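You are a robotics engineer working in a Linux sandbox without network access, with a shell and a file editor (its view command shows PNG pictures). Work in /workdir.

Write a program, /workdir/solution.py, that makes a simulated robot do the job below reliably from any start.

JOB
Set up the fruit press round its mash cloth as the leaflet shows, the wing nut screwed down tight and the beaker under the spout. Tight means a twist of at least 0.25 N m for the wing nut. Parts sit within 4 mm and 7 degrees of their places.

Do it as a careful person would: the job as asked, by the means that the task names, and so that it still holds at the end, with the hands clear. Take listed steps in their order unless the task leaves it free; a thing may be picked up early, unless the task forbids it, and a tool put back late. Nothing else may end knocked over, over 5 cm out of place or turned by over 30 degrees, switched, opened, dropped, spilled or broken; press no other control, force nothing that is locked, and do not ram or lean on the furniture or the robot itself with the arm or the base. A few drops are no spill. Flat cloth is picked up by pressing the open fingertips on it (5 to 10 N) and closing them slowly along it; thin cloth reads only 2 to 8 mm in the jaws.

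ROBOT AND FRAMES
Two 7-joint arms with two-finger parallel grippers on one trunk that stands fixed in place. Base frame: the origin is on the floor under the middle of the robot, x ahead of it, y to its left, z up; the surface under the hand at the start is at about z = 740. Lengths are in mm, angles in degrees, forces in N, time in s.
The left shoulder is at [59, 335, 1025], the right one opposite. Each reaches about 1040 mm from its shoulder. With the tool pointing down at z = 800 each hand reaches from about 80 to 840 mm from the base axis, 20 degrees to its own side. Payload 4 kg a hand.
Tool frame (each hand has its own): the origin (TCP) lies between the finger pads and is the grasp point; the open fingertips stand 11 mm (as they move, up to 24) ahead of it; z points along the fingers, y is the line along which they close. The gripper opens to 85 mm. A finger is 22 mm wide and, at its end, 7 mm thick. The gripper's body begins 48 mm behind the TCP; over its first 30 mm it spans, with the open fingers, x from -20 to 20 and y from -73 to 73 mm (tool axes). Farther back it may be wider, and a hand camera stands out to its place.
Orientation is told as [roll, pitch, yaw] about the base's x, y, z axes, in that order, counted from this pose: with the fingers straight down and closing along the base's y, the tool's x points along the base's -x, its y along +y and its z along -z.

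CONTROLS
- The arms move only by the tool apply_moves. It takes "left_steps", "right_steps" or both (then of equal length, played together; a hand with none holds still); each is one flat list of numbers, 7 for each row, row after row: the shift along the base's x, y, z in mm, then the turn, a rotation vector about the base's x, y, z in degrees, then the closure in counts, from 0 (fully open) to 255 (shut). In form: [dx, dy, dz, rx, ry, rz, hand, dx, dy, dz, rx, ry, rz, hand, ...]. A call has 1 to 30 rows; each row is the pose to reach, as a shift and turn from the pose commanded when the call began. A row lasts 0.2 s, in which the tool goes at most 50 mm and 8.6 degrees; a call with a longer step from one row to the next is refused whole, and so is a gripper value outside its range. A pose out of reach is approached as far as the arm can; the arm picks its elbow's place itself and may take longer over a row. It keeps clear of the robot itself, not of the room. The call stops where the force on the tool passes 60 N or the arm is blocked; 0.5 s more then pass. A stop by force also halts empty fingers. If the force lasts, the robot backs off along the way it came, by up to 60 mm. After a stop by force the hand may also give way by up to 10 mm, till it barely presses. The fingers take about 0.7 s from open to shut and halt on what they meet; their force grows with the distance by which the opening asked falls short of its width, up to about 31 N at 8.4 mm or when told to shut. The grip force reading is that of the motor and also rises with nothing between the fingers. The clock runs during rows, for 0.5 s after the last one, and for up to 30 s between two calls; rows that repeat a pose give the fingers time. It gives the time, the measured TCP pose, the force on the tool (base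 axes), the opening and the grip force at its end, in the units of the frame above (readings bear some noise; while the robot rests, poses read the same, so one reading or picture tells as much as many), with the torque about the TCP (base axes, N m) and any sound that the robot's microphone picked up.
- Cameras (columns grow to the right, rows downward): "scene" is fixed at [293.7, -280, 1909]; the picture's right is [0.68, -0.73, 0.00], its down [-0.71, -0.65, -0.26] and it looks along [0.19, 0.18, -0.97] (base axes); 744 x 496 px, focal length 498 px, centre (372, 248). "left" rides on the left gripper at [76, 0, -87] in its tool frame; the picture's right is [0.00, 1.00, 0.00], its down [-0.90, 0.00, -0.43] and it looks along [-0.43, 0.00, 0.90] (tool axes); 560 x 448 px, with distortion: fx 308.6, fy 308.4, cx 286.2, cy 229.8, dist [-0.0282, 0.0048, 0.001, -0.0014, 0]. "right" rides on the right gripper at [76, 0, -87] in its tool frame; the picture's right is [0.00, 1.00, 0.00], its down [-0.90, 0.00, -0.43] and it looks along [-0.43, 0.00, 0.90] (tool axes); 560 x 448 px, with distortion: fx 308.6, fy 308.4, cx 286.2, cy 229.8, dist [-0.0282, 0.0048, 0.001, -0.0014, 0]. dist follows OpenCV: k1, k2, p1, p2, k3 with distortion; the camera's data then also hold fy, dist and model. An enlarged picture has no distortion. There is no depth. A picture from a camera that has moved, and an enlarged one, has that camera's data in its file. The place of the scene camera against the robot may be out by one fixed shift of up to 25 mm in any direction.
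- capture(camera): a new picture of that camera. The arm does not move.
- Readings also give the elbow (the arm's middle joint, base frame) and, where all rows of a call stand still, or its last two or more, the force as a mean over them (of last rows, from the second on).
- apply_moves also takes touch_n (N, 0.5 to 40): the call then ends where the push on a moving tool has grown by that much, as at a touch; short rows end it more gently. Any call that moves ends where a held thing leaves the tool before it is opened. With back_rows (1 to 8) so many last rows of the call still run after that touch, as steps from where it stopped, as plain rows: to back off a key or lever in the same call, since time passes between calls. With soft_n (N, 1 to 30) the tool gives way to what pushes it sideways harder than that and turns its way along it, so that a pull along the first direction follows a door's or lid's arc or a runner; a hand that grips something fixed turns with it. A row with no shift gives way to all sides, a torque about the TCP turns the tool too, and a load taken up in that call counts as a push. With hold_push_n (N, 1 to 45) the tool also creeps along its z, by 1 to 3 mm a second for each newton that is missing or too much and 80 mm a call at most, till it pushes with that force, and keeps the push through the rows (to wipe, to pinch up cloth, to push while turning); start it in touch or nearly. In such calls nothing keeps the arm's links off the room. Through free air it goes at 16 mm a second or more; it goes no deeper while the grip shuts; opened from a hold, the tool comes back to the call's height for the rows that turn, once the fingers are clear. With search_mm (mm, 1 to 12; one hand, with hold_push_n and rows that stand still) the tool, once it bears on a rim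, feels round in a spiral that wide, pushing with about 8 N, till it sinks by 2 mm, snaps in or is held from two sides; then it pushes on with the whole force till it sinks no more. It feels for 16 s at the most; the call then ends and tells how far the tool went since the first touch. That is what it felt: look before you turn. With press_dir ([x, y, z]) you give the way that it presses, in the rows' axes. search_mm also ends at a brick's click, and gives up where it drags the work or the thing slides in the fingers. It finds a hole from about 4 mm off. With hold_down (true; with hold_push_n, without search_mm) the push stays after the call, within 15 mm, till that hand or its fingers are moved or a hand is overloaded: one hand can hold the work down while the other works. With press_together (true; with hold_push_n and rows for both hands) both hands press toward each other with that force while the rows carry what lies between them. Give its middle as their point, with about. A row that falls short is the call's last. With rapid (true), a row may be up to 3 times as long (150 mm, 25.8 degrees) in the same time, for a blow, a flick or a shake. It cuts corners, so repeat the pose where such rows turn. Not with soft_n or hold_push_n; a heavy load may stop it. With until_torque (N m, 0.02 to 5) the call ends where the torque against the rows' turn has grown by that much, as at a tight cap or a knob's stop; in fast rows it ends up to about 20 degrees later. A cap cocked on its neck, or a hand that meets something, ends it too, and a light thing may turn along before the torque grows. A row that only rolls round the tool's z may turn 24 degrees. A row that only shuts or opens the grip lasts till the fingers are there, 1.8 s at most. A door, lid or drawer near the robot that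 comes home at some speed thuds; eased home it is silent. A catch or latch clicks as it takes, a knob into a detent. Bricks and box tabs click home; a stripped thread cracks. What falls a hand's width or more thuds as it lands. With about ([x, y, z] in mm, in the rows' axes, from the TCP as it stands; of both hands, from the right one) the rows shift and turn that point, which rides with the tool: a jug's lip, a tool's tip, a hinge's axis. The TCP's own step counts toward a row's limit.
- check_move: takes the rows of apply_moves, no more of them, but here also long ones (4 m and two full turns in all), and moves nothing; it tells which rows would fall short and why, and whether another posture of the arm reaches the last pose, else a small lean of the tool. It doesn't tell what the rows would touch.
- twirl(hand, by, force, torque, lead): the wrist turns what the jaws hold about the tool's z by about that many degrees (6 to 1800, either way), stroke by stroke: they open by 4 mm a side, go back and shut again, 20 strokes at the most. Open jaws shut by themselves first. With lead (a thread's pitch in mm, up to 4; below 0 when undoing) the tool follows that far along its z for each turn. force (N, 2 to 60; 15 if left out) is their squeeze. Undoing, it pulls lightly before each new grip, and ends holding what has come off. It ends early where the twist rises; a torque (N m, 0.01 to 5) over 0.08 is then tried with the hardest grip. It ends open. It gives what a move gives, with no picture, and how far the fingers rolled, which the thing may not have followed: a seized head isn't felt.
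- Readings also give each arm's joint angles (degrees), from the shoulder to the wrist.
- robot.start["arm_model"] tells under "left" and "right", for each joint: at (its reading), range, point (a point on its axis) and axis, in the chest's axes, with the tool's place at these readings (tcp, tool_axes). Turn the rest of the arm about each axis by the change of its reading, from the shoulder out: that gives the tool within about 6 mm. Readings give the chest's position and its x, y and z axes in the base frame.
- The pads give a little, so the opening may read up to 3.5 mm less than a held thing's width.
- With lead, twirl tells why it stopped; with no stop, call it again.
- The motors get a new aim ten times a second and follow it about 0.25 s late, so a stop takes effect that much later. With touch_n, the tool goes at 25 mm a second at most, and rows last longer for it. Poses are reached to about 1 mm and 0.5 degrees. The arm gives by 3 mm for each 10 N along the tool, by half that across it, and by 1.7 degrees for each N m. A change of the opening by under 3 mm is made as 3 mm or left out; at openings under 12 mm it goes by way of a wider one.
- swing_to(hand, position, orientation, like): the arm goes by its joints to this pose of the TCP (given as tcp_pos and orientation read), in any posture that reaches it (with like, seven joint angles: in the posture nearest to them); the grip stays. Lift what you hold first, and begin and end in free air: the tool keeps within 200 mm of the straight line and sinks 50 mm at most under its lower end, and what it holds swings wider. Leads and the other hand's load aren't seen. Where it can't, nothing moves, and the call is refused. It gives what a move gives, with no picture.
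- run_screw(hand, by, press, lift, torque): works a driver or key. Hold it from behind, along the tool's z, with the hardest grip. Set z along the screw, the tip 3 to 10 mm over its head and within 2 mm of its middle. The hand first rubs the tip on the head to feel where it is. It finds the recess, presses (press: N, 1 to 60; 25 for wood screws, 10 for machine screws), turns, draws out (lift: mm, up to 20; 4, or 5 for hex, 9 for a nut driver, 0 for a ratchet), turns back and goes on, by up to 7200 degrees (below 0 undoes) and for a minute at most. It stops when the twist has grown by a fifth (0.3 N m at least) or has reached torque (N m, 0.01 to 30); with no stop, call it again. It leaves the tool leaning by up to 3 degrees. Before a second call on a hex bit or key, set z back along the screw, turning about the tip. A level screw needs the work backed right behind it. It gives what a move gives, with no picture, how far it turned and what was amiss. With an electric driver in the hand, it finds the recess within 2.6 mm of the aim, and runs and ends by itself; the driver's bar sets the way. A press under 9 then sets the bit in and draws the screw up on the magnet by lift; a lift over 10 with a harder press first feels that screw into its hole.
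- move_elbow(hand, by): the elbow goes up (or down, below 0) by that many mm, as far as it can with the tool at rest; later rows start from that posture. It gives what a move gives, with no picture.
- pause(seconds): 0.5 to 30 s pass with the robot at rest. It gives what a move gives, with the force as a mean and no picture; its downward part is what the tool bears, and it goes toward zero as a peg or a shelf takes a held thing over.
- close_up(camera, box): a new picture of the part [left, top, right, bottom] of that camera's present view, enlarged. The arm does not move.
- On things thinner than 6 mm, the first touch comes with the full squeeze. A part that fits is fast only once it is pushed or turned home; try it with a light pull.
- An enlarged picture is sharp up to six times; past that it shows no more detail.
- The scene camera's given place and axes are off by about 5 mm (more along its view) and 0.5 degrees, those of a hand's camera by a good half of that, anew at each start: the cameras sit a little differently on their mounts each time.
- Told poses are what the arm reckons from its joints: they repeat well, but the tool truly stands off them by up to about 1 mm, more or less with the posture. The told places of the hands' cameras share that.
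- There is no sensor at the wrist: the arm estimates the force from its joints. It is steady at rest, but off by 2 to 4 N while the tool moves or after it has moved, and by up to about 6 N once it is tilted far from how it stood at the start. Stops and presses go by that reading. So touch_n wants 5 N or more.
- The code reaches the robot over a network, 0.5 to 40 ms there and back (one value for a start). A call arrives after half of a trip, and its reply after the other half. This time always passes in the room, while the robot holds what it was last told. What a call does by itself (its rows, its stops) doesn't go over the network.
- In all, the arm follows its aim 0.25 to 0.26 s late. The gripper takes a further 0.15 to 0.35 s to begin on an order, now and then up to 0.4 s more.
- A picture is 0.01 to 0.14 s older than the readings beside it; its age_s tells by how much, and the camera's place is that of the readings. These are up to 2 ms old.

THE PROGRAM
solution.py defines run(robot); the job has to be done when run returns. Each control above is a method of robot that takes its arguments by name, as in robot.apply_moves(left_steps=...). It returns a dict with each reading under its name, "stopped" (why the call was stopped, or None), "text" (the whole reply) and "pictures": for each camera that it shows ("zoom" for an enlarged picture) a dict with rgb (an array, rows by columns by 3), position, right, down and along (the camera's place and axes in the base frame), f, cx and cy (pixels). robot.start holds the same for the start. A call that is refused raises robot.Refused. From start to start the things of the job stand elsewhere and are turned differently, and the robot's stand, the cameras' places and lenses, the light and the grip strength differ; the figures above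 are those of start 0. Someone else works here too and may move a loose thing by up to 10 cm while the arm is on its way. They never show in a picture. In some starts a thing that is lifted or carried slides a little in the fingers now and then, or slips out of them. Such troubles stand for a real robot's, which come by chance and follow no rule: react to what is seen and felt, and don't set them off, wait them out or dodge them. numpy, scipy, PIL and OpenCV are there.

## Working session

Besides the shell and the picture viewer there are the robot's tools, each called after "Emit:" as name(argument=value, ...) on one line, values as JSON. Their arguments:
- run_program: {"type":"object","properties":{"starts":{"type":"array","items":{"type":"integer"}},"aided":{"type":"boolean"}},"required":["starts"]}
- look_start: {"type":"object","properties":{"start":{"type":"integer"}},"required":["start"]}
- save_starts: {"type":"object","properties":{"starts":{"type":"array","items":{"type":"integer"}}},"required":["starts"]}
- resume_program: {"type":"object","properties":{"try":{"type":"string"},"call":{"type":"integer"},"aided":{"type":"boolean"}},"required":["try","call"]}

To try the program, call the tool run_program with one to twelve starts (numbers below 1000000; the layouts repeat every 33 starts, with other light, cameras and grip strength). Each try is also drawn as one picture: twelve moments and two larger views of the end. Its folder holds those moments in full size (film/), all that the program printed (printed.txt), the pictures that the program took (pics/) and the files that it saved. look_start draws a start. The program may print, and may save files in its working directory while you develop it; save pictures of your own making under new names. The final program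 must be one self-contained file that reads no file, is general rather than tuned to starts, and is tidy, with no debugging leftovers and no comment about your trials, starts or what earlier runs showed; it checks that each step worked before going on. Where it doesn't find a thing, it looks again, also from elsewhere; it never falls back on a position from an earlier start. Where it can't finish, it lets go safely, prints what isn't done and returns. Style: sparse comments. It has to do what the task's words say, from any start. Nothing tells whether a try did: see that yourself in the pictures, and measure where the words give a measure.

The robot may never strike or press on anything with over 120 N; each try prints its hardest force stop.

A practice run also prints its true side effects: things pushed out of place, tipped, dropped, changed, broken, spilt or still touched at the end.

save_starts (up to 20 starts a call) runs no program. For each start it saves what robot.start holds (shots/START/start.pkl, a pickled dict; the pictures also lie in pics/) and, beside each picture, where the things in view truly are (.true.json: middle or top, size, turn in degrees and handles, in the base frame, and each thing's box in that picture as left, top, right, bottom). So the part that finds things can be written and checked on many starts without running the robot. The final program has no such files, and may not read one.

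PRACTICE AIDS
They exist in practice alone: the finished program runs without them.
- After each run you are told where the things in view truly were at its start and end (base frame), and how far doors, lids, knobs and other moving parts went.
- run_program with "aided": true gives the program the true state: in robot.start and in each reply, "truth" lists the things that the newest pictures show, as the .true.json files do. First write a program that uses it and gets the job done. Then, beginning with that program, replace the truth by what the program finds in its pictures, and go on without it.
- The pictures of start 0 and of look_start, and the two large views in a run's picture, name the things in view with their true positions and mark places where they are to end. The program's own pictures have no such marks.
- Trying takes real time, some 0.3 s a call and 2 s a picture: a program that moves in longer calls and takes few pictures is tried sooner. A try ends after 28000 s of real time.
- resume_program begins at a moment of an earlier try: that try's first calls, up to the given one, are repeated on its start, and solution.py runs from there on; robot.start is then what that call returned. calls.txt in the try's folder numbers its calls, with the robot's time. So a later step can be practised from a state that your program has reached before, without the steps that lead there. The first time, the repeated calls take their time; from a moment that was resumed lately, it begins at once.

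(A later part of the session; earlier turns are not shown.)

View /tmp/ends.png

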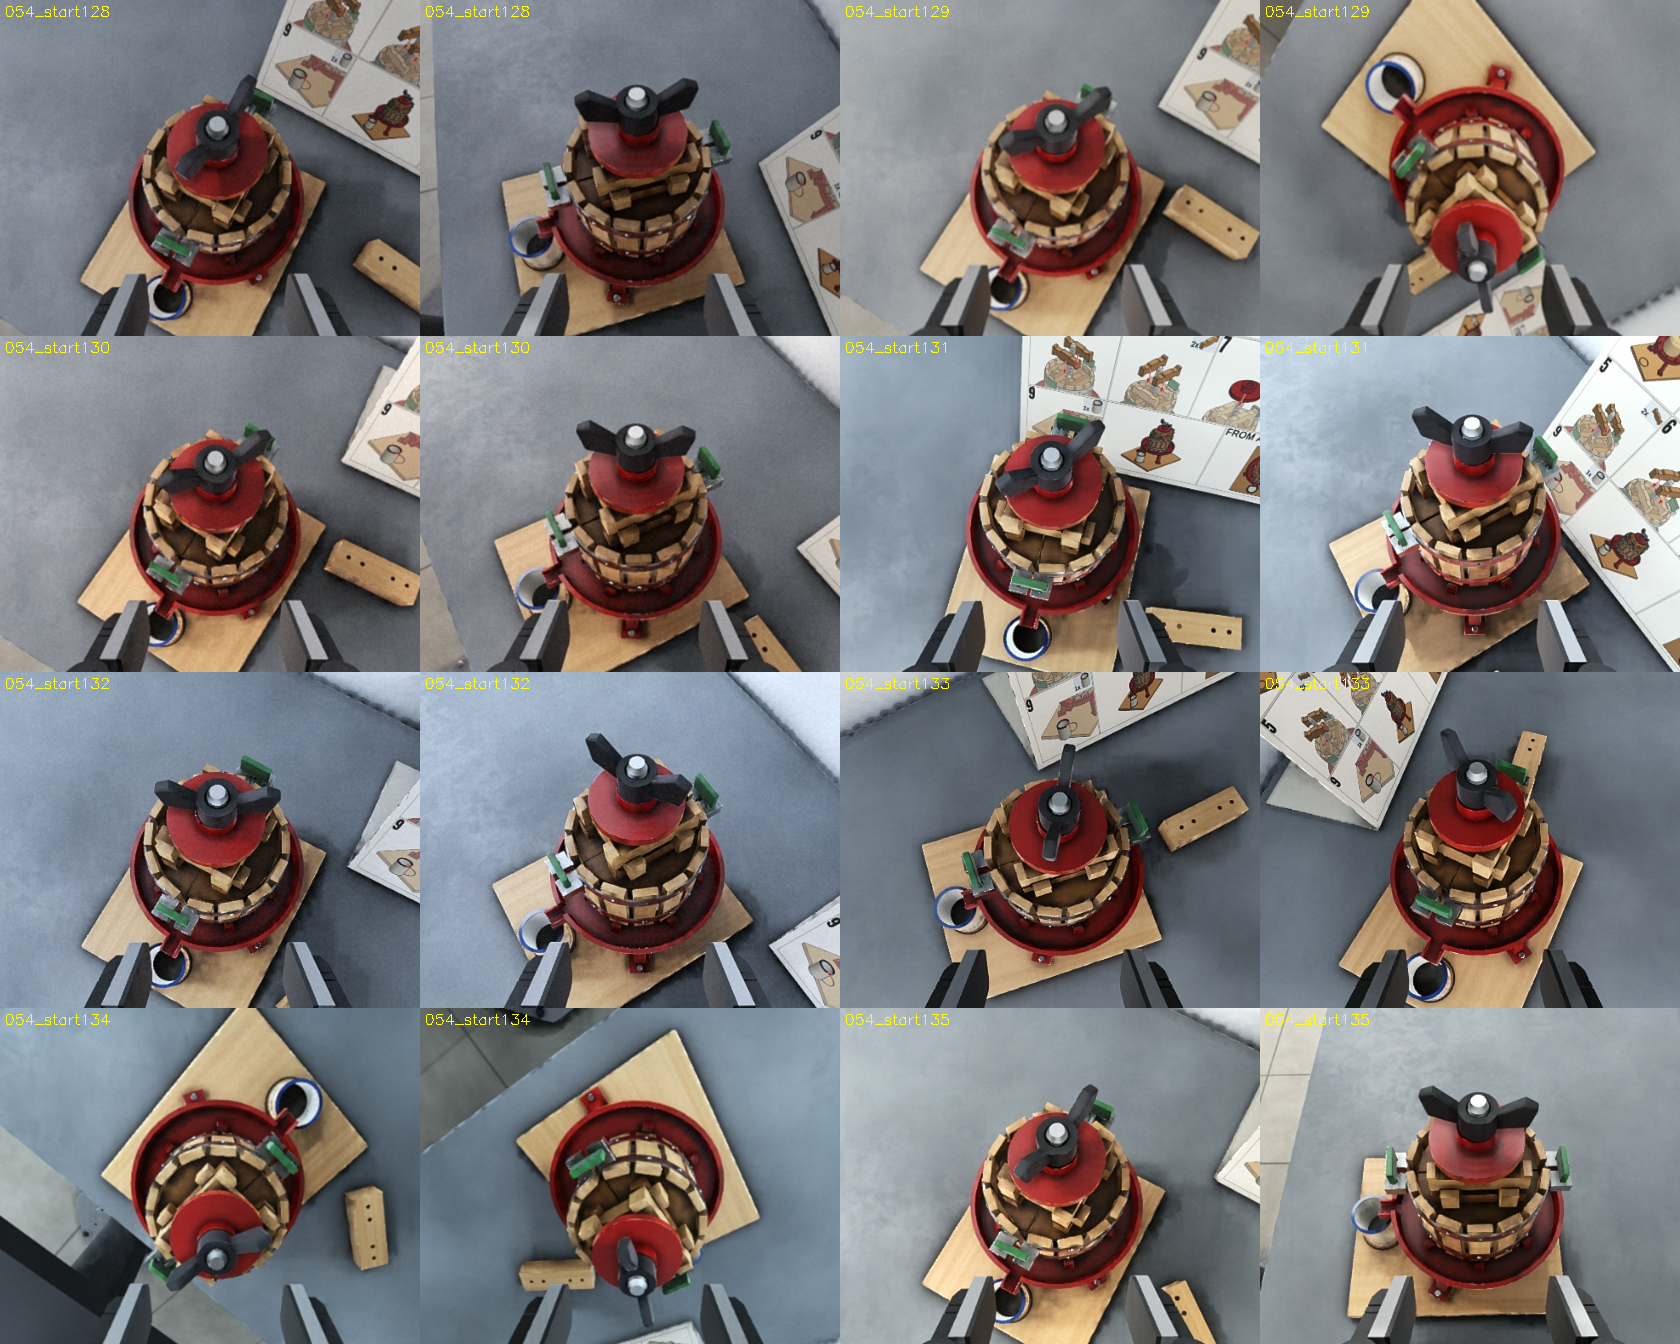

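Emit:
run_program(starts=[136,137,138,139,140,141,142,143])

```text
start 136: the program ran to its end; ended at 763 s after 428 calls; force stops 0; side effects: none; picture: runs/055_start136/film.png
truly, at the start (base frame, mm): press base middle [625.0, 104.0, 863.0], turned -92.0 degrees; basket half middle [642.0, 345.0, 786.0], turned 94.0 degrees; locking staple middle [695.0, -103.0, 767.0], turned -90.0 degrees; basket half middle [613.0, 536.0, 786.0], turned -7.0 degrees; locking staple middle [695.0, -167.0, 767.0], turned -90.0 degrees; half board middle [446.0, 305.0, 753.0], turned -25.0 degrees; half board middle [454.0, 551.0, 753.0], turned -60.0 degrees; notched block middle [458.0, -56.0, 750.0], turned -6.0 degrees; notched block middle [512.0, -245.0, 750.0], turned -24.0 degrees; notched block middle [773.0, -224.0, 750.0], turned 45.0 degrees; notched block middle [608.0, -104.0, 750.0], turned -110.0 degrees; pressure plate middle [643.0, -306.0, 750.0], turned -169.0 degrees; juice beaker middle [531.0, -160.0, 766.0], turned 4.0 degrees; wing nut middle [774.0, -81.0, 755.0], turned 141.0 degrees; staple block middle [695.0, -135.0, 755.0], turned -90.0 degrees
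truly, at the end (base frame, mm): press base middle [625.0, 104.0, 863.0], turned -92.0 degrees; basket half middle [655.0, 137.0, 864.0], turned 88.0 degrees; locking staple middle [729.0, 101.0, 899.0], turned -92.0 degrees; basket half middle [652.0, 70.0, 864.0], turned -92.0 degrees; locking staple middle [577.0, 107.0, 899.0], turned -92.0 degrees; half board middle [654.0, 131.0, 901.0], turned 88.0 degrees; half board middle [651.0, 75.0, 901.0], turned -92.0 degrees; notched block middle [629.0, 104.0, 918.0], turned -93.0 degrees; notched block middle [676.0, 103.0, 918.0], turned -92.0 degrees; notched block middle [651.0, 80.0, 932.0], turned -2.0 degrees; notched block middle [653.0, 127.0, 932.0], turned -2.0 degrees; pressure plate middle [652.0, 103.0, 952.0], turned 131.0 degrees; juice beaker middle [527.0, 108.0, 780.0], turned 43.0 degrees; wing nut middle [652.0, 103.0, 977.0], turned 132.0 degrees
The fruit press is set up.

start 137: the program ran to its end; ended at 761 s after 421 calls; force stops 0; side effects: none; picture: runs/055_start137/film.png
truly, at the start (base frame, mm): press base middle [612.0, -41.0, 863.0], turned -94.0 degrees; basket half middle [603.0, 150.0, 786.0], turned -87.0 degrees; locking staple middle [578.0, -217.0, 767.0], turned -103.0 degrees; basket half middle [716.0, 306.0, 786.0], turned -44.0 degrees; locking staple middle [564.0, -280.0, 767.0], turned -103.0 degrees; half board middle [387.0, 118.0, 753.0], turned -16.0 degrees; half board middle [495.0, 364.0, 753.0], turned -136.0 degrees; notched block middle [416.0, -199.0, 750.0], turned 64.0 degrees; notched block middle [668.0, -269.0, 750.0], turned -62.0 degrees; notched block middle [490.0, -243.0, 750.0], turned 133.0 degrees; notched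 block middle [378.0, -520.0, 750.0], turned 100.0 degrees; pressure plate middle [516.0, -497.0, 750.0], turned 67.0 degrees; juice beaker middle [424.0, -394.0, 766.0], turned -14.0 degrees; wing nut middle [617.0, -531.0, 755.0], turned 74.0 degrees; staple block middle [571.0, -248.0, 755.0], turned -103.0 degrees
truly, at the end (base frame, mm): press base middle [612.0, -41.0, 863.0], turned -94.0 degrees; basket half middle [642.0, -10.0, 864.0], turned 86.0 degrees; locking staple middle [716.0, -47.0, 899.0], turned -94.0 degrees; basket half middle [638.0, -75.0, 864.0], turned -94.0 degrees; locking staple middle [564.0, -37.0, 899.0], turned -94.0 degrees; half board middle [638.0, -71.0, 901.0], turned -94.0 degrees; half board middle [642.0, -15.0, 901.0], turned 87.0 degrees; notched block middle [616.0, -41.0, 918.0], turned 87.0 degrees; notched block middle [664.0, -44.0, 918.0], turned 86.0 degrees; notched block middle [641.0, -18.0, 932.0], turned -4.0 degrees; notched block middle [638.0, -66.0, 932.0], turned -4.0 degrees; pressure plate middle [640.0, -42.0, 952.0], turned -15.0 degrees; juice beaker middle [514.0, -34.0, 780.0], turned -132.0 degrees; wing nut middle [640.0, -43.0, 977.0], turned 142.0 degrees
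The fruit press is set up.

start 138: the program ran to its end; ended at 1857 s after 901 calls; force stops 0; side effects: none; picture: runs/055_start138/film.png
truly, at the start (base frame, mm): press base middle [545.0, 83.0, 863.0], turned -92.0 degrees; basket half middle [719.0, 313.0, 786.0], turned -60.0 degrees; locking staple middle [634.0, -130.0, 767.0], turned -81.0 degrees; basket half middle [698.0, 508.0, 786.0], turned -16.0 degrees; locking staple middle [644.0, -193.0, 767.0], turned -81.0 degrees; half board middle [395.0, 297.0, 753.0], turned -175.0 degrees; half board middle [522.0, 458.0, 753.0], turned 156.0 degrees; notched block middle [379.0, -102.0, 750.0], turned -88.0 degrees; notched block middle [553.0, -179.0, 750.0], turned -178.0 degrees; notched block middle [486.0, -103.0, 750.0], turned -19.0 degrees; notched block middle [561.0, -316.0, 750.0], turned -82.0 degrees; pressure plate middle [396.0, -221.0, 750.0], turned -82.0 degrees; juice beaker middle [735.0, -111.0, 766.0], turned 164.0 degrees; wing nut middle [457.0, -323.0, 755.0], turned -58.0 degrees; staple block middle [639.0, -161.0, 755.0], turned -81.0 degrees
truly, at the end (base frame, mm): press base middle [545.0, 83.0, 863.0], turned -92.0 degrees; basket half middle [575.0, 115.0, 864.0], turned 87.0 degrees; locking staple middle [650.0, 79.0, 899.0], turned -94.0 degrees; basket half middle [572.0, 49.0, 864.0], turned -92.0 degrees; locking staple middle [498.0, 86.0, 899.0], turned -93.0 degrees; half board middle [575.0, 110.0, 901.0], turned 88.0 degrees; half board middle [572.0, 54.0, 901.0], turned -93.0 degrees; notched block middle [597.0, 81.0, 918.0], turned -93.0 degrees; notched block middle [574.0, 106.0, 932.0], turned 177.0 degrees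; notched block middle [549.0, 83.0, 918.0], turned -92.0 degrees; notched block middle [573.0, 58.0, 932.0], turned -2.0 degrees; pressure plate middle [573.0, 81.0, 952.0], turned -80.0 degrees; juice beaker middle [761.0, -72.0, 765.0], turned 124.0 degrees; wing nut middle [573.0, 82.0, 977.0], turned -24.0 degrees
Setback: the arm was stopped: stopped in row 5 (left hand): the held thing left the tool; the commanded pose is now the measured one
Setback: the arm was stopped: stopped in row 9 (left hand): the held thing left the tool; the commanded pose is now the measured one
Setback: the arm was stopped: stopped in row 7 (left hand): the held thing left the tool; the commanded pose is now the measured one
Setback: no beaker is in sight
Setback: no beaker is in sight
Setback: no beaker is in sight
Setback: no beaker is in sight
Setback: no beaker is in sight
Not done: beaker

start 139: the program ran to its end; ended at 1040 s after 563 calls; force stops 0; side effects: none; picture: runs/055_start139/film.png
truly, at the start (base frame, mm): press base middle [637.0, 91.0, 863.0], turned -94.0 degrees; basket half middle [647.0, 295.0, 786.0], turned 112.0 degrees; locking staple middle [746.0, -93.0, 767.0], turned -115.0 degrees; basket half middle [680.0, 475.0, 786.0], turned -100.0 degrees; locking staple middle [719.0, -151.0, 767.0], turned -115.0 degrees; half board middle [483.0, 283.0, 753.0], turned -95.0 degrees; half board middle [471.0, 464.0, 753.0], turned -150.0 degrees; notched block middle [416.0, 154.0, 750.0], turned 49.0 degrees; notched block middle [439.0, 59.0, 750.0], turned -88.0 degrees; notched block middle [437.0, -124.0, 750.0], turned 30.0 degrees; notched block middle [463.0, -216.0, 750.0], turned -24.0 degrees; pressure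 plate middle [472.0, -334.0, 750.0], turned -85.0 degrees; juice beaker middle [555.0, -122.0, 766.0], turned 5.0 degrees; wing nut middle [601.0, -216.0, 755.0], turned 151.0 degrees; staple block middle [733.0, -122.0, 755.0], turned -115.0 degrees
truly, at the end (base frame, mm): press base middle [637.0, 91.0, 863.0], turned -94.0 degrees; basket half middle [667.0, 121.0, 864.0], turned 86.0 degrees; locking staple middle [742.0, 84.0, 899.0], turned -93.0 degrees; basket half middle [663.0, 56.0, 864.0], turned -94.0 degrees; locking staple middle [589.0, 94.0, 899.0], turned -93.0 degrees; half board middle [663.0, 61.0, 901.0], turned -94.0 degrees; half board middle [667.0, 117.0, 901.0], turned 86.0 degrees; notched block middle [663.0, 65.0, 932.0], turned 177.0 degrees; notched block middle [641.0, 91.0, 918.0], turned 87.0 degrees; notched block middle [689.0, 88.0, 918.0], turned 86.0 degrees; notched block middle [666.0, 113.0, 932.0], turned -3.0 degrees; pressure plate middle [665.0, 89.0, 952.0], turned -77.0 degrees; juice beaker middle [539.0, 97.0, 780.0], turned 131.0 degrees; wing nut middle [665.0, 89.0, 977.0], turned 76.0 degrees
Setback: the basket half does not seem to sit right
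Setback: the basket half is not where it was
Setback: the basket half is not where it was
The fruit press is set up.

start 140: the program ran to its end; ended at 754 s after 422 calls; force stops 0; side effects: none; picture: runs/055_start140/film.png
truly, at the start (base frame, mm): press base middle [612.0, 70.0, 863.0], turned -92.0 degrees; basket half middle [705.0, 278.0, 786.0], turned 59.0 degrees; locking staple middle [660.0, -113.0, 767.0], turned -101.0 degrees; basket half middle [680.0, 461.0, 786.0], turned -137.0 degrees; locking staple middle [648.0, -176.0, 767.0], turned -101.0 degrees; half board middle [540.0, 288.0, 753.0], turned 144.0 degrees; half board middle [456.0, 449.0, 753.0], turned 94.0 degrees; notched block middle [552.0, -108.0, 750.0], turned -63.0 degrees; notched block middle [548.0, -214.0, 750.0], turned -5.0 degrees; notched block middle [622.0, -343.0, 750.0], turned -149.0 degrees; notched block middle [624.0, -273.0, 750.0], turned -20.0 degrees; pressure plate middle [480.0, -309.0, 750.0], turned -177.0 degrees; juice beaker middle [769.0, -131.0, 766.0], turned -88.0 degrees; wing nut middle [785.0, -282.0, 755.0], turned -50.0 degrees; staple block middle [654.0, -144.0, 755.0], turned -101.0 degrees
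truly, at the end (base frame, mm): press base middle [612.0, 70.0, 863.0], turned -92.0 degrees; basket half middle [641.0, 101.0, 864.0], turned 88.0 degrees; locking staple middle [716.0, 65.0, 899.0], turned -93.0 degrees; basket half middle [639.0, 35.0, 864.0], turned -92.0 degrees; locking staple middle [564.0, 70.0, 899.0], turned -93.0 degrees; half board middle [641.0, 96.0, 901.0], turned 88.0 degrees; half board middle [638.0, 40.0, 901.0], turned -92.0 degrees; notched block middle [616.0, 69.0, 918.0], turned -92.0 degrees; notched block middle [663.0, 68.0, 918.0], turned -92.0 degrees; notched block middle [638.0, 44.0, 932.0], turned 179.0 degrees; notched block middle [641.0, 92.0, 932.0], turned -2.0 degrees; pressure plate middle [639.0, 69.0, 952.0], turned -105.0 degrees; juice beaker middle [513.0, 73.0, 780.0], turned 173.0 degrees; wing nut middle [639.0, 69.0, 977.0], turned -6.0 degrees
The fruit press is set up.

start 141: the program ran to its end; ended at 964 s after 508 calls; force stops 0; side effects: none; picture: runs/055_start141/film.png
truly, at the start (base frame, mm): press base middle [681.0, 29.0, 863.0], turned -93.0 degrees; basket half middle [704.0, 269.0, 786.0], turned 122.0 degrees; locking staple middle [679.0, -146.0, 767.0], turned -72.0 degrees; basket half middle [752.0, 455.0, 786.0], turned 4.0 degrees; locking staple middle [698.0, -207.0, 767.0], turned -72.0 degrees; half board middle [405.0, 199.0, 753.0], turned -109.0 degrees; half board middle [618.0, 455.0, 753.0], turned -122.0 degrees; notched block middle [456.0, -20.0, 750.0], turned -92.0 degrees; notched block middle [480.0, -321.0, 750.0], turned -32.0 degrees; notched block middle [607.0, -226.0, 750.0], turned -122.0 degrees; notched block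 middle [774.0, -238.0, 750.0], turned 127.0 degrees; pressure plate middle [549.0, -444.0, 750.0], turned 179.0 degrees; juice beaker middle [581.0, -352.0, 766.0], turned -20.0 degrees; wing nut middle [511.0, -232.0, 755.0], turned -71.0 degrees; staple block middle [689.0, -177.0, 755.0], turned -72.0 degrees
truly, at the end (base frame, mm): press base middle [681.0, 29.0, 863.0], turned -93.0 degrees; basket half middle [712.0, 60.0, 864.0], turned 86.0 degrees; locking staple middle [633.0, 32.0, 899.0], turned -95.0 degrees; basket half middle [706.0, -6.0, 864.0], turned -93.0 degrees; locking staple middle [784.0, 22.0, 899.0], turned -96.0 degrees; half board middle [707.0, 0.0, 901.0], turned -93.0 degrees; half board middle [711.0, 55.0, 901.0], turned 86.0 degrees; notched block middle [710.0, 52.0, 932.0], turned 177.0 degrees; notched block middle [685.0, 29.0, 918.0], turned -95.0 degrees; notched block middle [733.0, 26.0, 918.0], turned -94.0 degrees; notched block middle [707.0, 4.0, 932.0], turned -3.0 degrees; pressure plate middle [709.0, 28.0, 952.0], turned 99.0 degrees; juice beaker middle [583.0, 34.0, 780.0], turned -133.0 degrees; wing nut middle [709.0, 27.0, 977.0], turned -41.0 degrees
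Setback: the arm was stopped: stopped in row 7 (right hand): the held thing left the tool; the commanded pose is now the measured one
The fruit press is set up.

start 142: the program ran to its end; ended at 740 s after 408 calls; force stops 0; side effects: none; picture: runs/055_start142/film.png
truly, at the start (base frame, mm): press base middle [508.0, -38.0, 863.0], turned -90.0 degrees; basket half middle [637.0, 171.0, 786.0], turned 71.0 degrees; locking staple middle [619.0, -222.0, 767.0], turned -84.0 degrees; basket half middle [719.0, 332.0, 786.0], turned -130.0 degrees; locking staple middle [625.0, -286.0, 767.0], turned -84.0 degrees; half board middle [409.0, 186.0, 753.0], turned 155.0 degrees; half board middle [437.0, 399.0, 753.0], turned -100.0 degrees; notched block middle [360.0, -353.0, 750.0], turned -121.0 degrees; notched block middle [434.0, -254.0, 750.0], turned -51.0 degrees; notched block middle [639.0, -433.0, 750.0], turned -153.0 degrees; notched block middle [519.0, -252.0, 750.0], turned -110.0 degrees; pressure plate middle [455.0, -346.0, 750.0], turned 87.0 degrees; juice beaker middle [474.0, -482.0, 766.0], turned 75.0 degrees; wing nut middle [732.0, -257.0, 755.0], turned 14.0 degrees; staple block middle [622.0, -254.0, 755.0], turned -84.0 degrees
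truly, at the end (base frame, mm): press base middle [508.0, -38.0, 863.0], turned -90.0 degrees; basket half middle [536.0, -5.0, 864.0], turned 90.0 degrees; locking staple middle [460.0, -38.0, 899.0], turned -89.0 degrees; basket half middle [536.0, -71.0, 864.0], turned -90.0 degrees; locking staple middle [612.0, -38.0, 899.0], turned -89.0 degrees; half board middle [536.0, -66.0, 901.0], turned -90.0 degrees; half board middle [536.0, -10.0, 901.0], turned 90.0 degrees; notched block middle [536.0, -62.0, 932.0], turned 0.0 degrees; notched block middle [512.0, -38.0, 918.0], turned 90.0 degrees; notched block middle [560.0, -37.0, 918.0], turned -90.0 degrees; notched block middle [536.0, -13.0, 932.0], turned 0.0 degrees; pressure plate middle [536.0, -37.0, 952.0], turned -144.0 degrees; juice beaker middle [410.0, -37.0, 780.0], turned -21.0 degrees; wing nut middle [535.0, -38.0, 977.0], turned -36.0 degrees
The fruit press is set up.

start 143: the program ran to its end; ended at 1129 s after 555 calls; force stops 0; side effects: none; picture: runs/055_start143/film.png
truly, at the start (base frame, mm): press base middle [585.0, 2.0, 863.0], turned 91.0 degrees; basket half middle [921.0, 108.0, 786.0], turned -34.0 degrees; locking staple middle [658.0, -188.0, 767.0], turned -93.0 degrees; basket half middle [791.0, 345.0, 786.0], turned 117.0 degrees; locking staple middle [654.0, -252.0, 767.0], turned -93.0 degrees; half board middle [596.0, 224.0, 753.0], turned -91.0 degrees; half board middle [620.0, 357.0, 753.0], turned -58.0 degrees; notched block middle [642.0, -398.0, 750.0], turned 84.0 degrees; notched block middle [755.0, -281.0, 750.0], turned 178.0 degrees; notched block middle [771.0, -387.0, 750.0], turned -53.0 degrees; notched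 block middle [703.0, -485.0, 750.0], turned 123.0 degrees; pressure plate middle [543.0, -368.0, 750.0], turned -150.0 degrees; juice beaker middle [804.0, -193.0, 766.0], turned 45.0 degrees; wing nut middle [565.0, -250.0, 755.0], turned 144.0 degrees; staple block middle [656.0, -220.0, 755.0], turned -93.0 degrees
truly, at the end (base frame, mm): press base middle [585.0, 2.0, 863.0], turned 91.0 degrees; basket half middle [558.0, -32.0, 864.0], turned -89.0 degrees; locking staple middle [634.0, 2.0, 899.0], turned -89.0 degrees; basket half middle [557.0, 34.0, 864.0], turned 91.0 degrees; locking staple middle [482.0, 1.0, 899.0], turned -89.0 degrees; half board middle [558.0, -27.0, 901.0], turned -89.0 degrees; half board middle [557.0, 30.0, 901.0], turned 91.0 degrees; notched block middle [558.0, -22.0, 932.0], turned 1.0 degrees; notched block middle [534.0, 2.0, 918.0], turned 91.0 degrees; notched block middle [557.0, 26.0, 932.0], turned 1.0 degrees; notched block middle [581.0, 2.0, 918.0], turned -89.0 degrees; pressure plate middle [558.0, 2.0, 952.0], turned 106.0 degrees; juice beaker middle [685.0, 3.0, 780.0], turned 133.0 degrees; wing nut middle [557.0, 1.0, 977.0], turned -52.0 degrees
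Setback: the arm was stopped: stopped in row 6 (right hand): the held thing left the tool; the commanded pose is now the measured one
Setback: the arm was stopped: stopped in row 5 (right hand): the held thing left the tool; the commanded pose is now the measured one
Setback: the beaker does not seem to sit right
The fruit press is set up.
```

```bash
cd /workdir; cmp solution.py keep/final2.py && echo same; ls runs/055_start138/pics | wc -l; awk '{print}' runs/055_start138/calls.txt | sed -n '470,560p' | cut -c1-110
```

```text
same
692
470 950.5 s apply_moves
471 954.4 s apply_moves
472 956.8 s apply_moves
473 958.1 s apply_moves
474 959.4 s apply_moves
475 960.8 s apply_moves
476 962.1 s apply_moves
477 963.4 s apply_moves
478 964.8 s apply_moves
479 966.1 s apply_moves
480 967.5 s apply_moves
481 968.8 s apply_moves
482 971.1 s apply_moves
483 971.2 s capture
484 975.8 s apply_moves
485 978.1 s apply_moves
486 979.4 s apply_moves
487 980.8 s apply_moves
488 982.1 s apply_moves
489 983.4 s apply_moves
490 984.8 s apply_moves
491 986.1 s apply_moves
492 987.5 s apply_moves
493 989.0 s apply_moves
494 989.8 s apply_moves
495 993.4 s apply_moves
496 993.5 s capture
497 998.7 s apply_moves
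498 998.7 s capture
499 1000.1 s apply_moves
500 1002.2 s apply_moves
501 1004.3 s apply_moves
502 1004.4 s capture
503 1006.1 s apply_moves
504 1007.3 s apply_moves
505 1007.3 s capture
506 1009.6 s apply_moves
507 1011.1 s pause
508 1015.0 s apply_moves
509 1017.9 s move_elbow
510 1018.0 s capture
511 1018.0 s close_up
512 1018.1 s close_up
513 1021.5 s apply_moves
514 1021.5 s capture
515 1021.5 s close_up
516 1021.6 s close_up
517 1025.6 s apply_moves
518 1025.6 s capture
519 1025.7 s close_up
520 1025.7 s close_up
521 1030.8 s apply_moves
522 1030.8 s capture
523 1034.6 s apply_moves
524 1037.0 s move_elbow
525 1037.1 s capture
526 1041.5 s apply_moves
527 1043.7 s move_elbow
528 1043.7 s capture
529 1046.8 s apply_moves
530 1046.8 s capture
531 1050.0 s apply_moves
532 1052.7 s move_elbow
533 1052.8 s capture
534 1065.4 s apply_moves
535 1065.4 s capture
536 1068.0 s apply_moves
537 1068.0 s capture
538 1070.7 s apply_moves
539 1070.7 s capture
540 1073.1 s apply_moves
541 1073.1 s capture
542 1076.7 s apply_moves
543 1083.3 s swing_to
544 1086.1 s apply_moves
545 1086.1 s capture
546 1088.7 s apply_moves
547 1088.7 s capture
548 1091.3 s apply_moves
549 1091.4 s capture
550 1093.8 s apply_moves
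551 1093.8 s capture
552 1097.7 s apply_moves
553 1097.8 s capture
554 1099.6 s apply_moves
555 1099.6 s capture
556 1102.2 s apply_moves
557 1106.7 s move_elbow
558 1106.8 s capture
559 1118.4 s apply_moves
560 1123.8 s apply_moves
```

View /workdir/runs/055_start138/film.png

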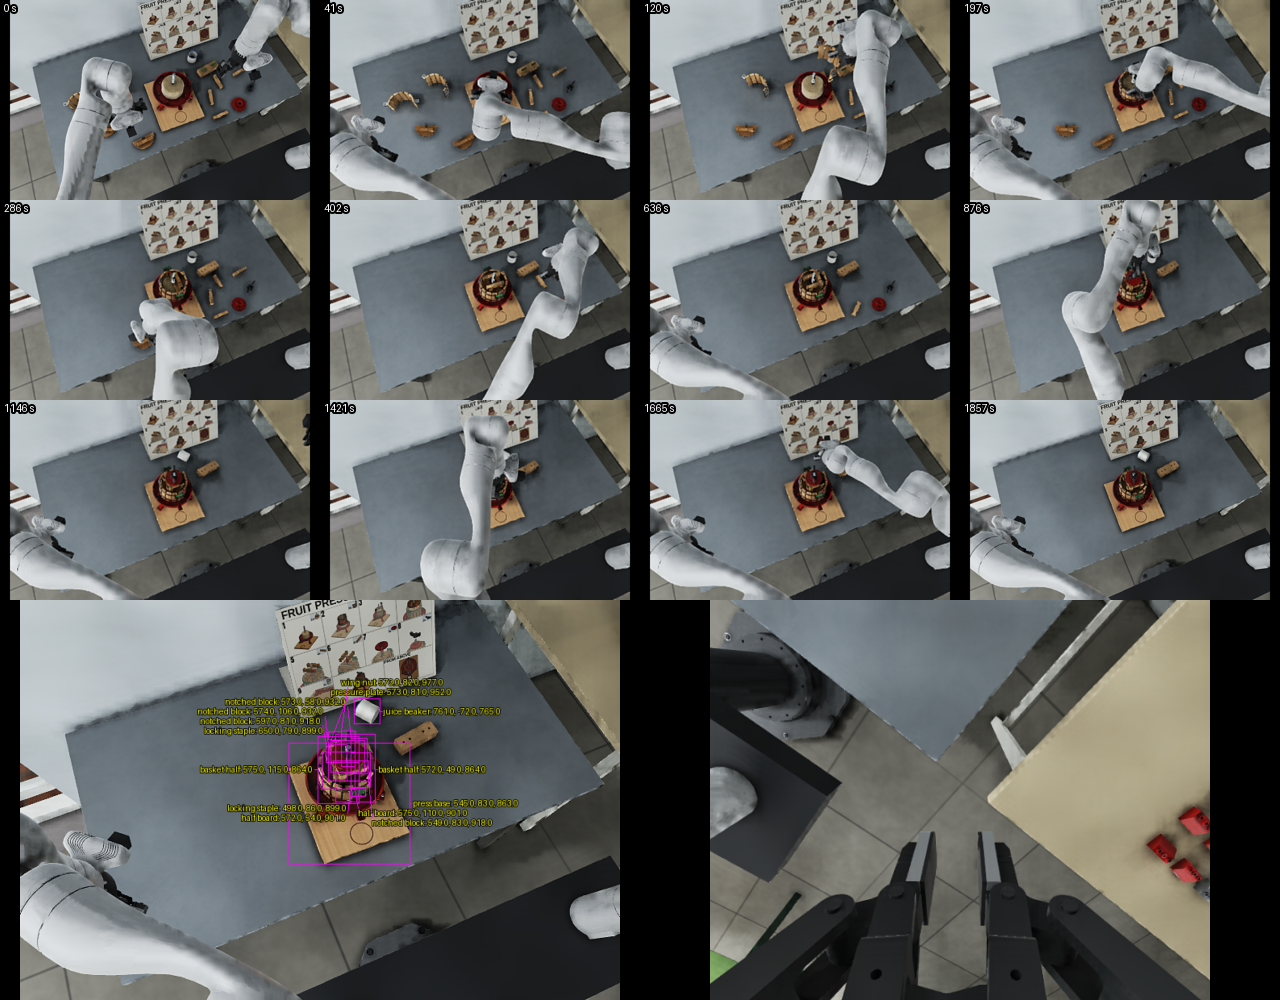

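```bash
cd /workdir && ls runs/055_start138/pics | grep png | sort -n | awk -F_ '$1>=540 && $1<=610' | tr '\n' ' '; cat runs/055_start138/pics/$(ls runs/055_start138/pics | grep json | sort -n | tail -1); cat src/30_view.py
```

```text
542_left.png 544_left.png 548_left.png 551_left.png 556_left.png 557_zoom.png 558_zoom.png 560_left.png 561_zoom.png 562_zoom.png 564_left.png 565_zoom.png 566_zoom.png 569_left.png 572_left.png 575_left.png 577_left.png 580_left.png 582_left.png 584_left.png 586_left.png 588_left.png 593_right.png 595_right.png 597_right.png 599_right.png 601_right.png 603_right.png 606_right.png 609_left.png {"position": [759.7, -160.3, 974.9], "right": [0.9647, -0.2632, 0.0031], "down": [-0.2479, -0.9122, -0.3261], "along": [0.0886, 0.3138, -0.9453], "f": 308.6, "cx": 286.2, "cy": 229.8, "fy": 308.4, "dist": [-0.0282, 0.0048, 0.001, -0.0014, 0], "model": "radial", "age_s": 0.03}# ---------------------------------------------------------------- pictures

def ramp(x, low, high):
    return np.clip((x - low) / (high - low), 0, 1)


def contrast(change):
    """The size of a change of colour, with hue counting for more than brightness."""
    grey = change.mean(-1, keepdims=True)
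    return np.sqrt(grey[..., 0] ** 2 + 2.0 * ((change - grey) ** 2).sum(-1))


class Camera:
    """What has been learnt of a camera: how it sits on its mount, where the tool is, and its colour cast."""

    def __init__(self):
        self.mount, self.tool_offsets, self.casts = np.eye(4), [], []

    @property
    def tool(self):
        first = self.tool_offsets[0]
        return moved(first, np.mean([difference(first, offset) for offset in self.tool_offsets[:8]], 0))


class View:
    """A picture and the pose of its camera, whose axes are right, down and along."""

    def __init__(self, picture, camera, enlarged=False):
        self.camera, self.enlarged = camera, enlarged
        self.rgb = np.asarray(picture["rgb"])
        self.height, self.width = self.rgb.shape[:2]
        self.told = np.eye(4)
        axes = np.array([picture[k] for k in ("right", "down", "along")], float).T
        self.told[:3, :3] = Rotation.from_matrix(axes).as_matrix()
        self.told[:3, 3] = picture["position"]
        self.focal = np.array([picture["f"], picture.get("fy", picture["f"])], float)
        self.centre = np.array([picture["cx"], picture["cy"]], float)
        self.dist = picture.get("dist")
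        self.tones = (FINE * cv2.GaussianBlur(self.rgb.astype(np.float32) + 4, (0, 0), 0.8)).astype(np.uint16)
        self.screens, self.edge_cache = [], {}

    @property
    def pose(self):
        return self.told @ self.camera.mount

    @property
    def eye(self):
        return self.pose[:3, 3]

    def project(self, points):
        local = apply(inverse(self.pose), points)
        x, y = np.moveaxis(local[..., :2] / np.maximum(local[..., 2:], 1.0), -1, 0)
        if self.dist is not None:
            k1, k2, p1, p2, k3 = self.dist
            r2 = np.minimum(x * x + y * y, 3.0)
            g = 1 + r2 * (k1 + r2 * (k2 + r2 * k3))
            x, y = (x * g + 2 * p1 * x * y + p2 * (r2 + 2 * x * x), y * g + p1 * (r2 + 2 * y * y) + 2 * p2 * x * y)
        return np.stack([x, y], -1) * self.focal + self.centre

    def scale(self, point):
        """Pixels to the millimetre at this point."""
        return self.focal[0] / max((point - self.eye) @ self.pose[:3, 2], 30.0)

    def ray(self, pixel):
        """The direction in which this pixel looks."""
        aim = np.array(pixel, float)
        for _ in range(3):
            ray = self.pose[:3, :3] @ np.r_[(aim - self.centre) / self.focal, 1]
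            aim += pixel - self.project(self.eye + 100 * ray)
        return unit(ray)

    def at_height(self, pixel, z):
        """The point at this height that shows in this pixel."""
        ray = self.ray(pixel)
        return self.eye + ray * (z - self.eye[2]) / min(ray[2], -1e-3)

    def inside(self, pixels, border=2):
        return ((pixels > border) & (pixels < [self.width - border, self.height - border])).all(-1)

    def read(self, image, pixels):
        grid = (pixels - 0.5).astype(np.float32)
        return cv2.remap(image, grid[..., 0], grid[..., 1], cv2.INTER_LINEAR, borderMode=cv2.BORDER_REPLICATE)

    def hidden(self, points, screens):
        out = np.zeros(len(points), bool)
        for shape, pose, margin in screens:
            back = inverse(pose)
            local, eye = apply(back, points), apply(back, self.eye)
            sight = eye - local
            along = np.clip(((shape.middle - local) * sight).sum(1) / (sight * sight).sum(1), 0, 1)
            near = np.linalg.norm(local + along[:, None] * sight - shape.middle, axis=1) < shape.radius + margin
            near &= ~out
            if near.any():
                out[near] = shape.hides(local[near], eye, margin)
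        return out

    def visible(self, shape, pose, screens=()):
        index = shape.facing(apply(inverse(pose), self.eye))
        points = apply(pose, shape.points[index])
        ahead = (points - self.eye) @ self.pose[:3, 2] > 20
        keep = ahead & self.inside(self.project(points))
        index, points = index[keep], points[keep]
        return index[~self.hidden(points, list(screens) + self.screens)]

    def profiles(self, shape, pose, index, reach):
        """Pixels and normals of these edge samples, and contrast and brightness across each, pixel by pixel."""
        points = apply(pose, shape.points[index])
        pixels = self.project(points)
        along = unit(self.project(points + 0.5 * shape.tangents[index] @ pose[:3, :3].T) - pixels)
        across = along[:, ::-1] * [1, -1]
        grid = pixels[:, None] + np.arange(-reach - 1, reach + 2)[:, None] * across[:, None]
        tones = sum(self.read(self.tones, grid + s * along[:, None]) / np.float32(FINE) for s in (-1.5, 0, 1.5)) / 3
        return pixels, across, contrast((tones[:, 2:] - tones[:, :-2]) / 2), tones[:, 1:-1].mean(2)

    def edge_maps(self, tolerance):
        """For eight directions, how surely (out of 255) an edge runs that way within this many pixels."""
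        if 0 not in self.edge_cache:
            roots = np.sqrt(self.tones / np.float32(FINE))
            dx, dy = (cv2.Sobel(roots, cv2.CV_32F, *order) / 8 for order in ((1, 0), (0, 1)))
            angles = np.arange(8, dtype=np.float32) * np.float32(np.pi / 8)
            strength = np.array([contrast(dy * np.cos(a) - dx * np.sin(a)) for a in angles])
            sureness = ramp(strength, 0.08, 0.6) * (strength / (strength.max(0) + 1e-6)) ** 6
            self.edge_cache[0] = (255 * sureness).astype(np.uint8)
        if tolerance not in self.edge_cache:
            disc = cv2.getStructuringElement(cv2.MORPH_ELLIPSE, (2 * tolerance + 1,) * 2)
            self.edge_cache[tolerance] = np.array([cv2.GaussianBlur(cv2.dilate(m, disc), (0, 0), 0.6 * tolerance)
                                                   for m in self.edge_cache[0]])
        return self.edge_cache[tolerance]

    def besides(self, things):
        """A copy whose edge maps keep only those edges of wood that none of these things accounts for."""
        maps = self.edge_maps(0).copy()
        for thing in things:
            shape, index = thing.shape, self.visible(thing.shape, thing.pose, screens_of(things, thing))
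            halves = shape.tangents[index] * shape.lengths[index, None] / 2
            ends = self.project(apply(thing.pose, shape.points[index, None] + halves[:, None] * [[-1], [1]]))
            ways = np.arctan2(*(ends[:, 1] - ends[:, 0]).T[::-1]) * 8 / np.pi
            for way, image in enumerate(maps):
                cv2.polylines(image, list(ends[np.abs(wrap(ways - way, 8)) < 1.6].astype(np.int32)), False, 0, 4)
        wood, red = (cv2.dilate(self.colour(paint), np.ones((5, 5), np.uint8)) for paint in ("wood", "red"))
        other = copy.copy(self)
        other.edge_cache = {0: maps * (wood * (1 - red) * self.clear_of([]) > 0.5)}
        return other

    def learn_cast(self):
        """The table's colour, taken from the bluer part of what lies at its height."""
        grid = np.mgrid[400:800:8, -500:500:8, TABLE:TABLE + 1].reshape(3, -1).T
        grid = grid[self.inside(self.project(grid))]
        grid = grid[~self.hidden(grid, self.screens)]
        if len(grid) > 200:
            tones = self.read(cv2.blur(self.rgb, (5, 5)), self.project(grid)[None])[0] + 8.0
            warmth = tones[:, 0] / tones[:, 2]
            low, high = np.percentile(warmth, [10, 40])
            self.camera.casts.append(np.median(tones[(warmth >= low) & (warmth <= high)], 0))

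    def colours(self):
        """For each paint, how likely (out of FINE) each pixel is to show it."""
        smooth = cv2.GaussianBlur(self.rgb.astype(np.float32), (0, 0), 0.6) + 8
        tones = np.log(smooth / np.median(self.camera.casts, 0).astype(np.float32))
        light, rg, gb = tones.mean(2), tones[..., 0] - tones[..., 1], tones[..., 1] - tones[..., 2]
        red = ramp(rg - gb, 0.2, 0.4)
        green = ramp(-rg, 0.1, 0.25) * ramp(gb, 0.05, 0.2)
        bleached = 0.14 * ramp(smooth.max(2), 215, 255)
        wood = ramp(rg + gb + bleached, 0.27, 0.45) * (1 - red) * (1 - green)
        blue = ramp(-rg - gb, 0.1, 0.3)
        plain = (1 - red) * (1 - green) * (1 - wood) * (1 - blue)
        table = (plain > 0.5) & (np.abs(light) < 0.45)
        light = light - (np.median(light[table]) if table.any() else 0)
        share, around, hue = (cv2.blur(plain * image, (91, 91)) for image in (1, light, rg))
        shade = np.minimum(around / (share + 0.01), 0) - light
        warmer = ramp(cv2.GaussianBlur(plain * (rg - hue / (share + 0.01)), (0, 0), 1.2), 0.004, 0.022)
        warmer *= ramp(-cv2.GaussianBlur((red + wood) * ramp(light, -0.9, -0.5), (0, 0), 3), -0.1, -0.02)
        dark = plain * (0.55 * ramp(shade, 0.2, 0.55) * (1 - warmer) + warmer * ramp(shade, -0.1, 0.2))
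        odds = dict(red=red, green=green, wood=wood, blue=blue, dark=dark,
                    paper=np.maximum(ramp(light, 0.1, 0.3), red + wood))
        return {paint: np.round(FINE * image).astype(np.uint8) for paint, image in odds.items()}

    def colour(self, paint):
        return self.colours[paint] / np.float32(FINE)

    def paint(self, shape, pose, canvas, inks, scale=1.0, corner=(0, 0)):
        """Fills the outline of each solid on the canvas with its ink, the lowest first."""
        points = apply(pose, shape.corners)
        depths = (points - self.eye) @ self.pose[:3, 2]
        pixels = ((self.project(points) - corner) * scale - 0.5).clip(-4000, 4000)
        pixels = np.round(pixels * 16).astype(np.int32)
        for k in np.argsort([points[part, 2].mean() for part in shape.parts]):
            part = shape.parts[k]
            if depths[part].max() > 25:
                cv2.fillConvexPoly(canvas, cv2.convexHull(pixels[part][depths[part] > 5]), inks[k], shift=4)
        return canvas

    def clear_of(self, screens, paints=None):
        """One where neither the fingers nor these things show; with paints, only what looks like those counts."""
        free = np.ones((self.height, self.width), np.uint8)
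        for shape, pose, _ in sorted(screens, key=lambda screen: screen[1][2, 3]):
            self.paint(shape, pose, free, [int(bool(paints) and paint not in (*paints, "paper", "cloth"))
                                           for paint in shape.paints])
        for shape, pose, _ in self.screens:
            self.paint(shape, pose, free, [0] * len(shape.parts))
        return cv2.erode(free, np.ones((5, 5), np.uint8)).astype(np.float32)

    def blobs(self, paint, free):
        """Middle, longer side and area, in pixels, of each patch of this paint."""
        marked = (self.colour(paint) * free > 0.5).astype(np.uint8)
        marked = cv2.morphologyEx(marked, cv2.MORPH_CLOSE, np.ones((5, 5), np.uint8))
        return [(np.array([left + width / 2, top + height / 2]), max(width, height), area)
                for left, top, width, height, area in cv2.connectedComponentsWithStats(marked)[2][1:] if area > 10]
```

```bash
cd /workdir && cat > /tmp/m.py <<'E'
import cv2,numpy as np,sys
d=sys.argv[1]; names=sys.argv[2:]
import glob
ims=[]
for n in names:
    f=glob.glob(f'{d}/pics/{n}_*.png')[0]; im=cv2.resize(cv2.imread(f),(420,336)); cv2.putText(im,f.split('/')[-1],(4,16),0,0.5,(0,255,255),1); ims.append(im)
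while len(ims)%4: ims.append(ims[0]*0)
cv2.imwrite('/tmp/o.png',np.vstack([np.hstack(ims[k:k+4]) for k in range(0,len(ims),4)]))
E
python /tmp/m.py runs/055_start138 548 551 556 560 564 569 572 575 577 580 582 584
```

```text
(no output)
```

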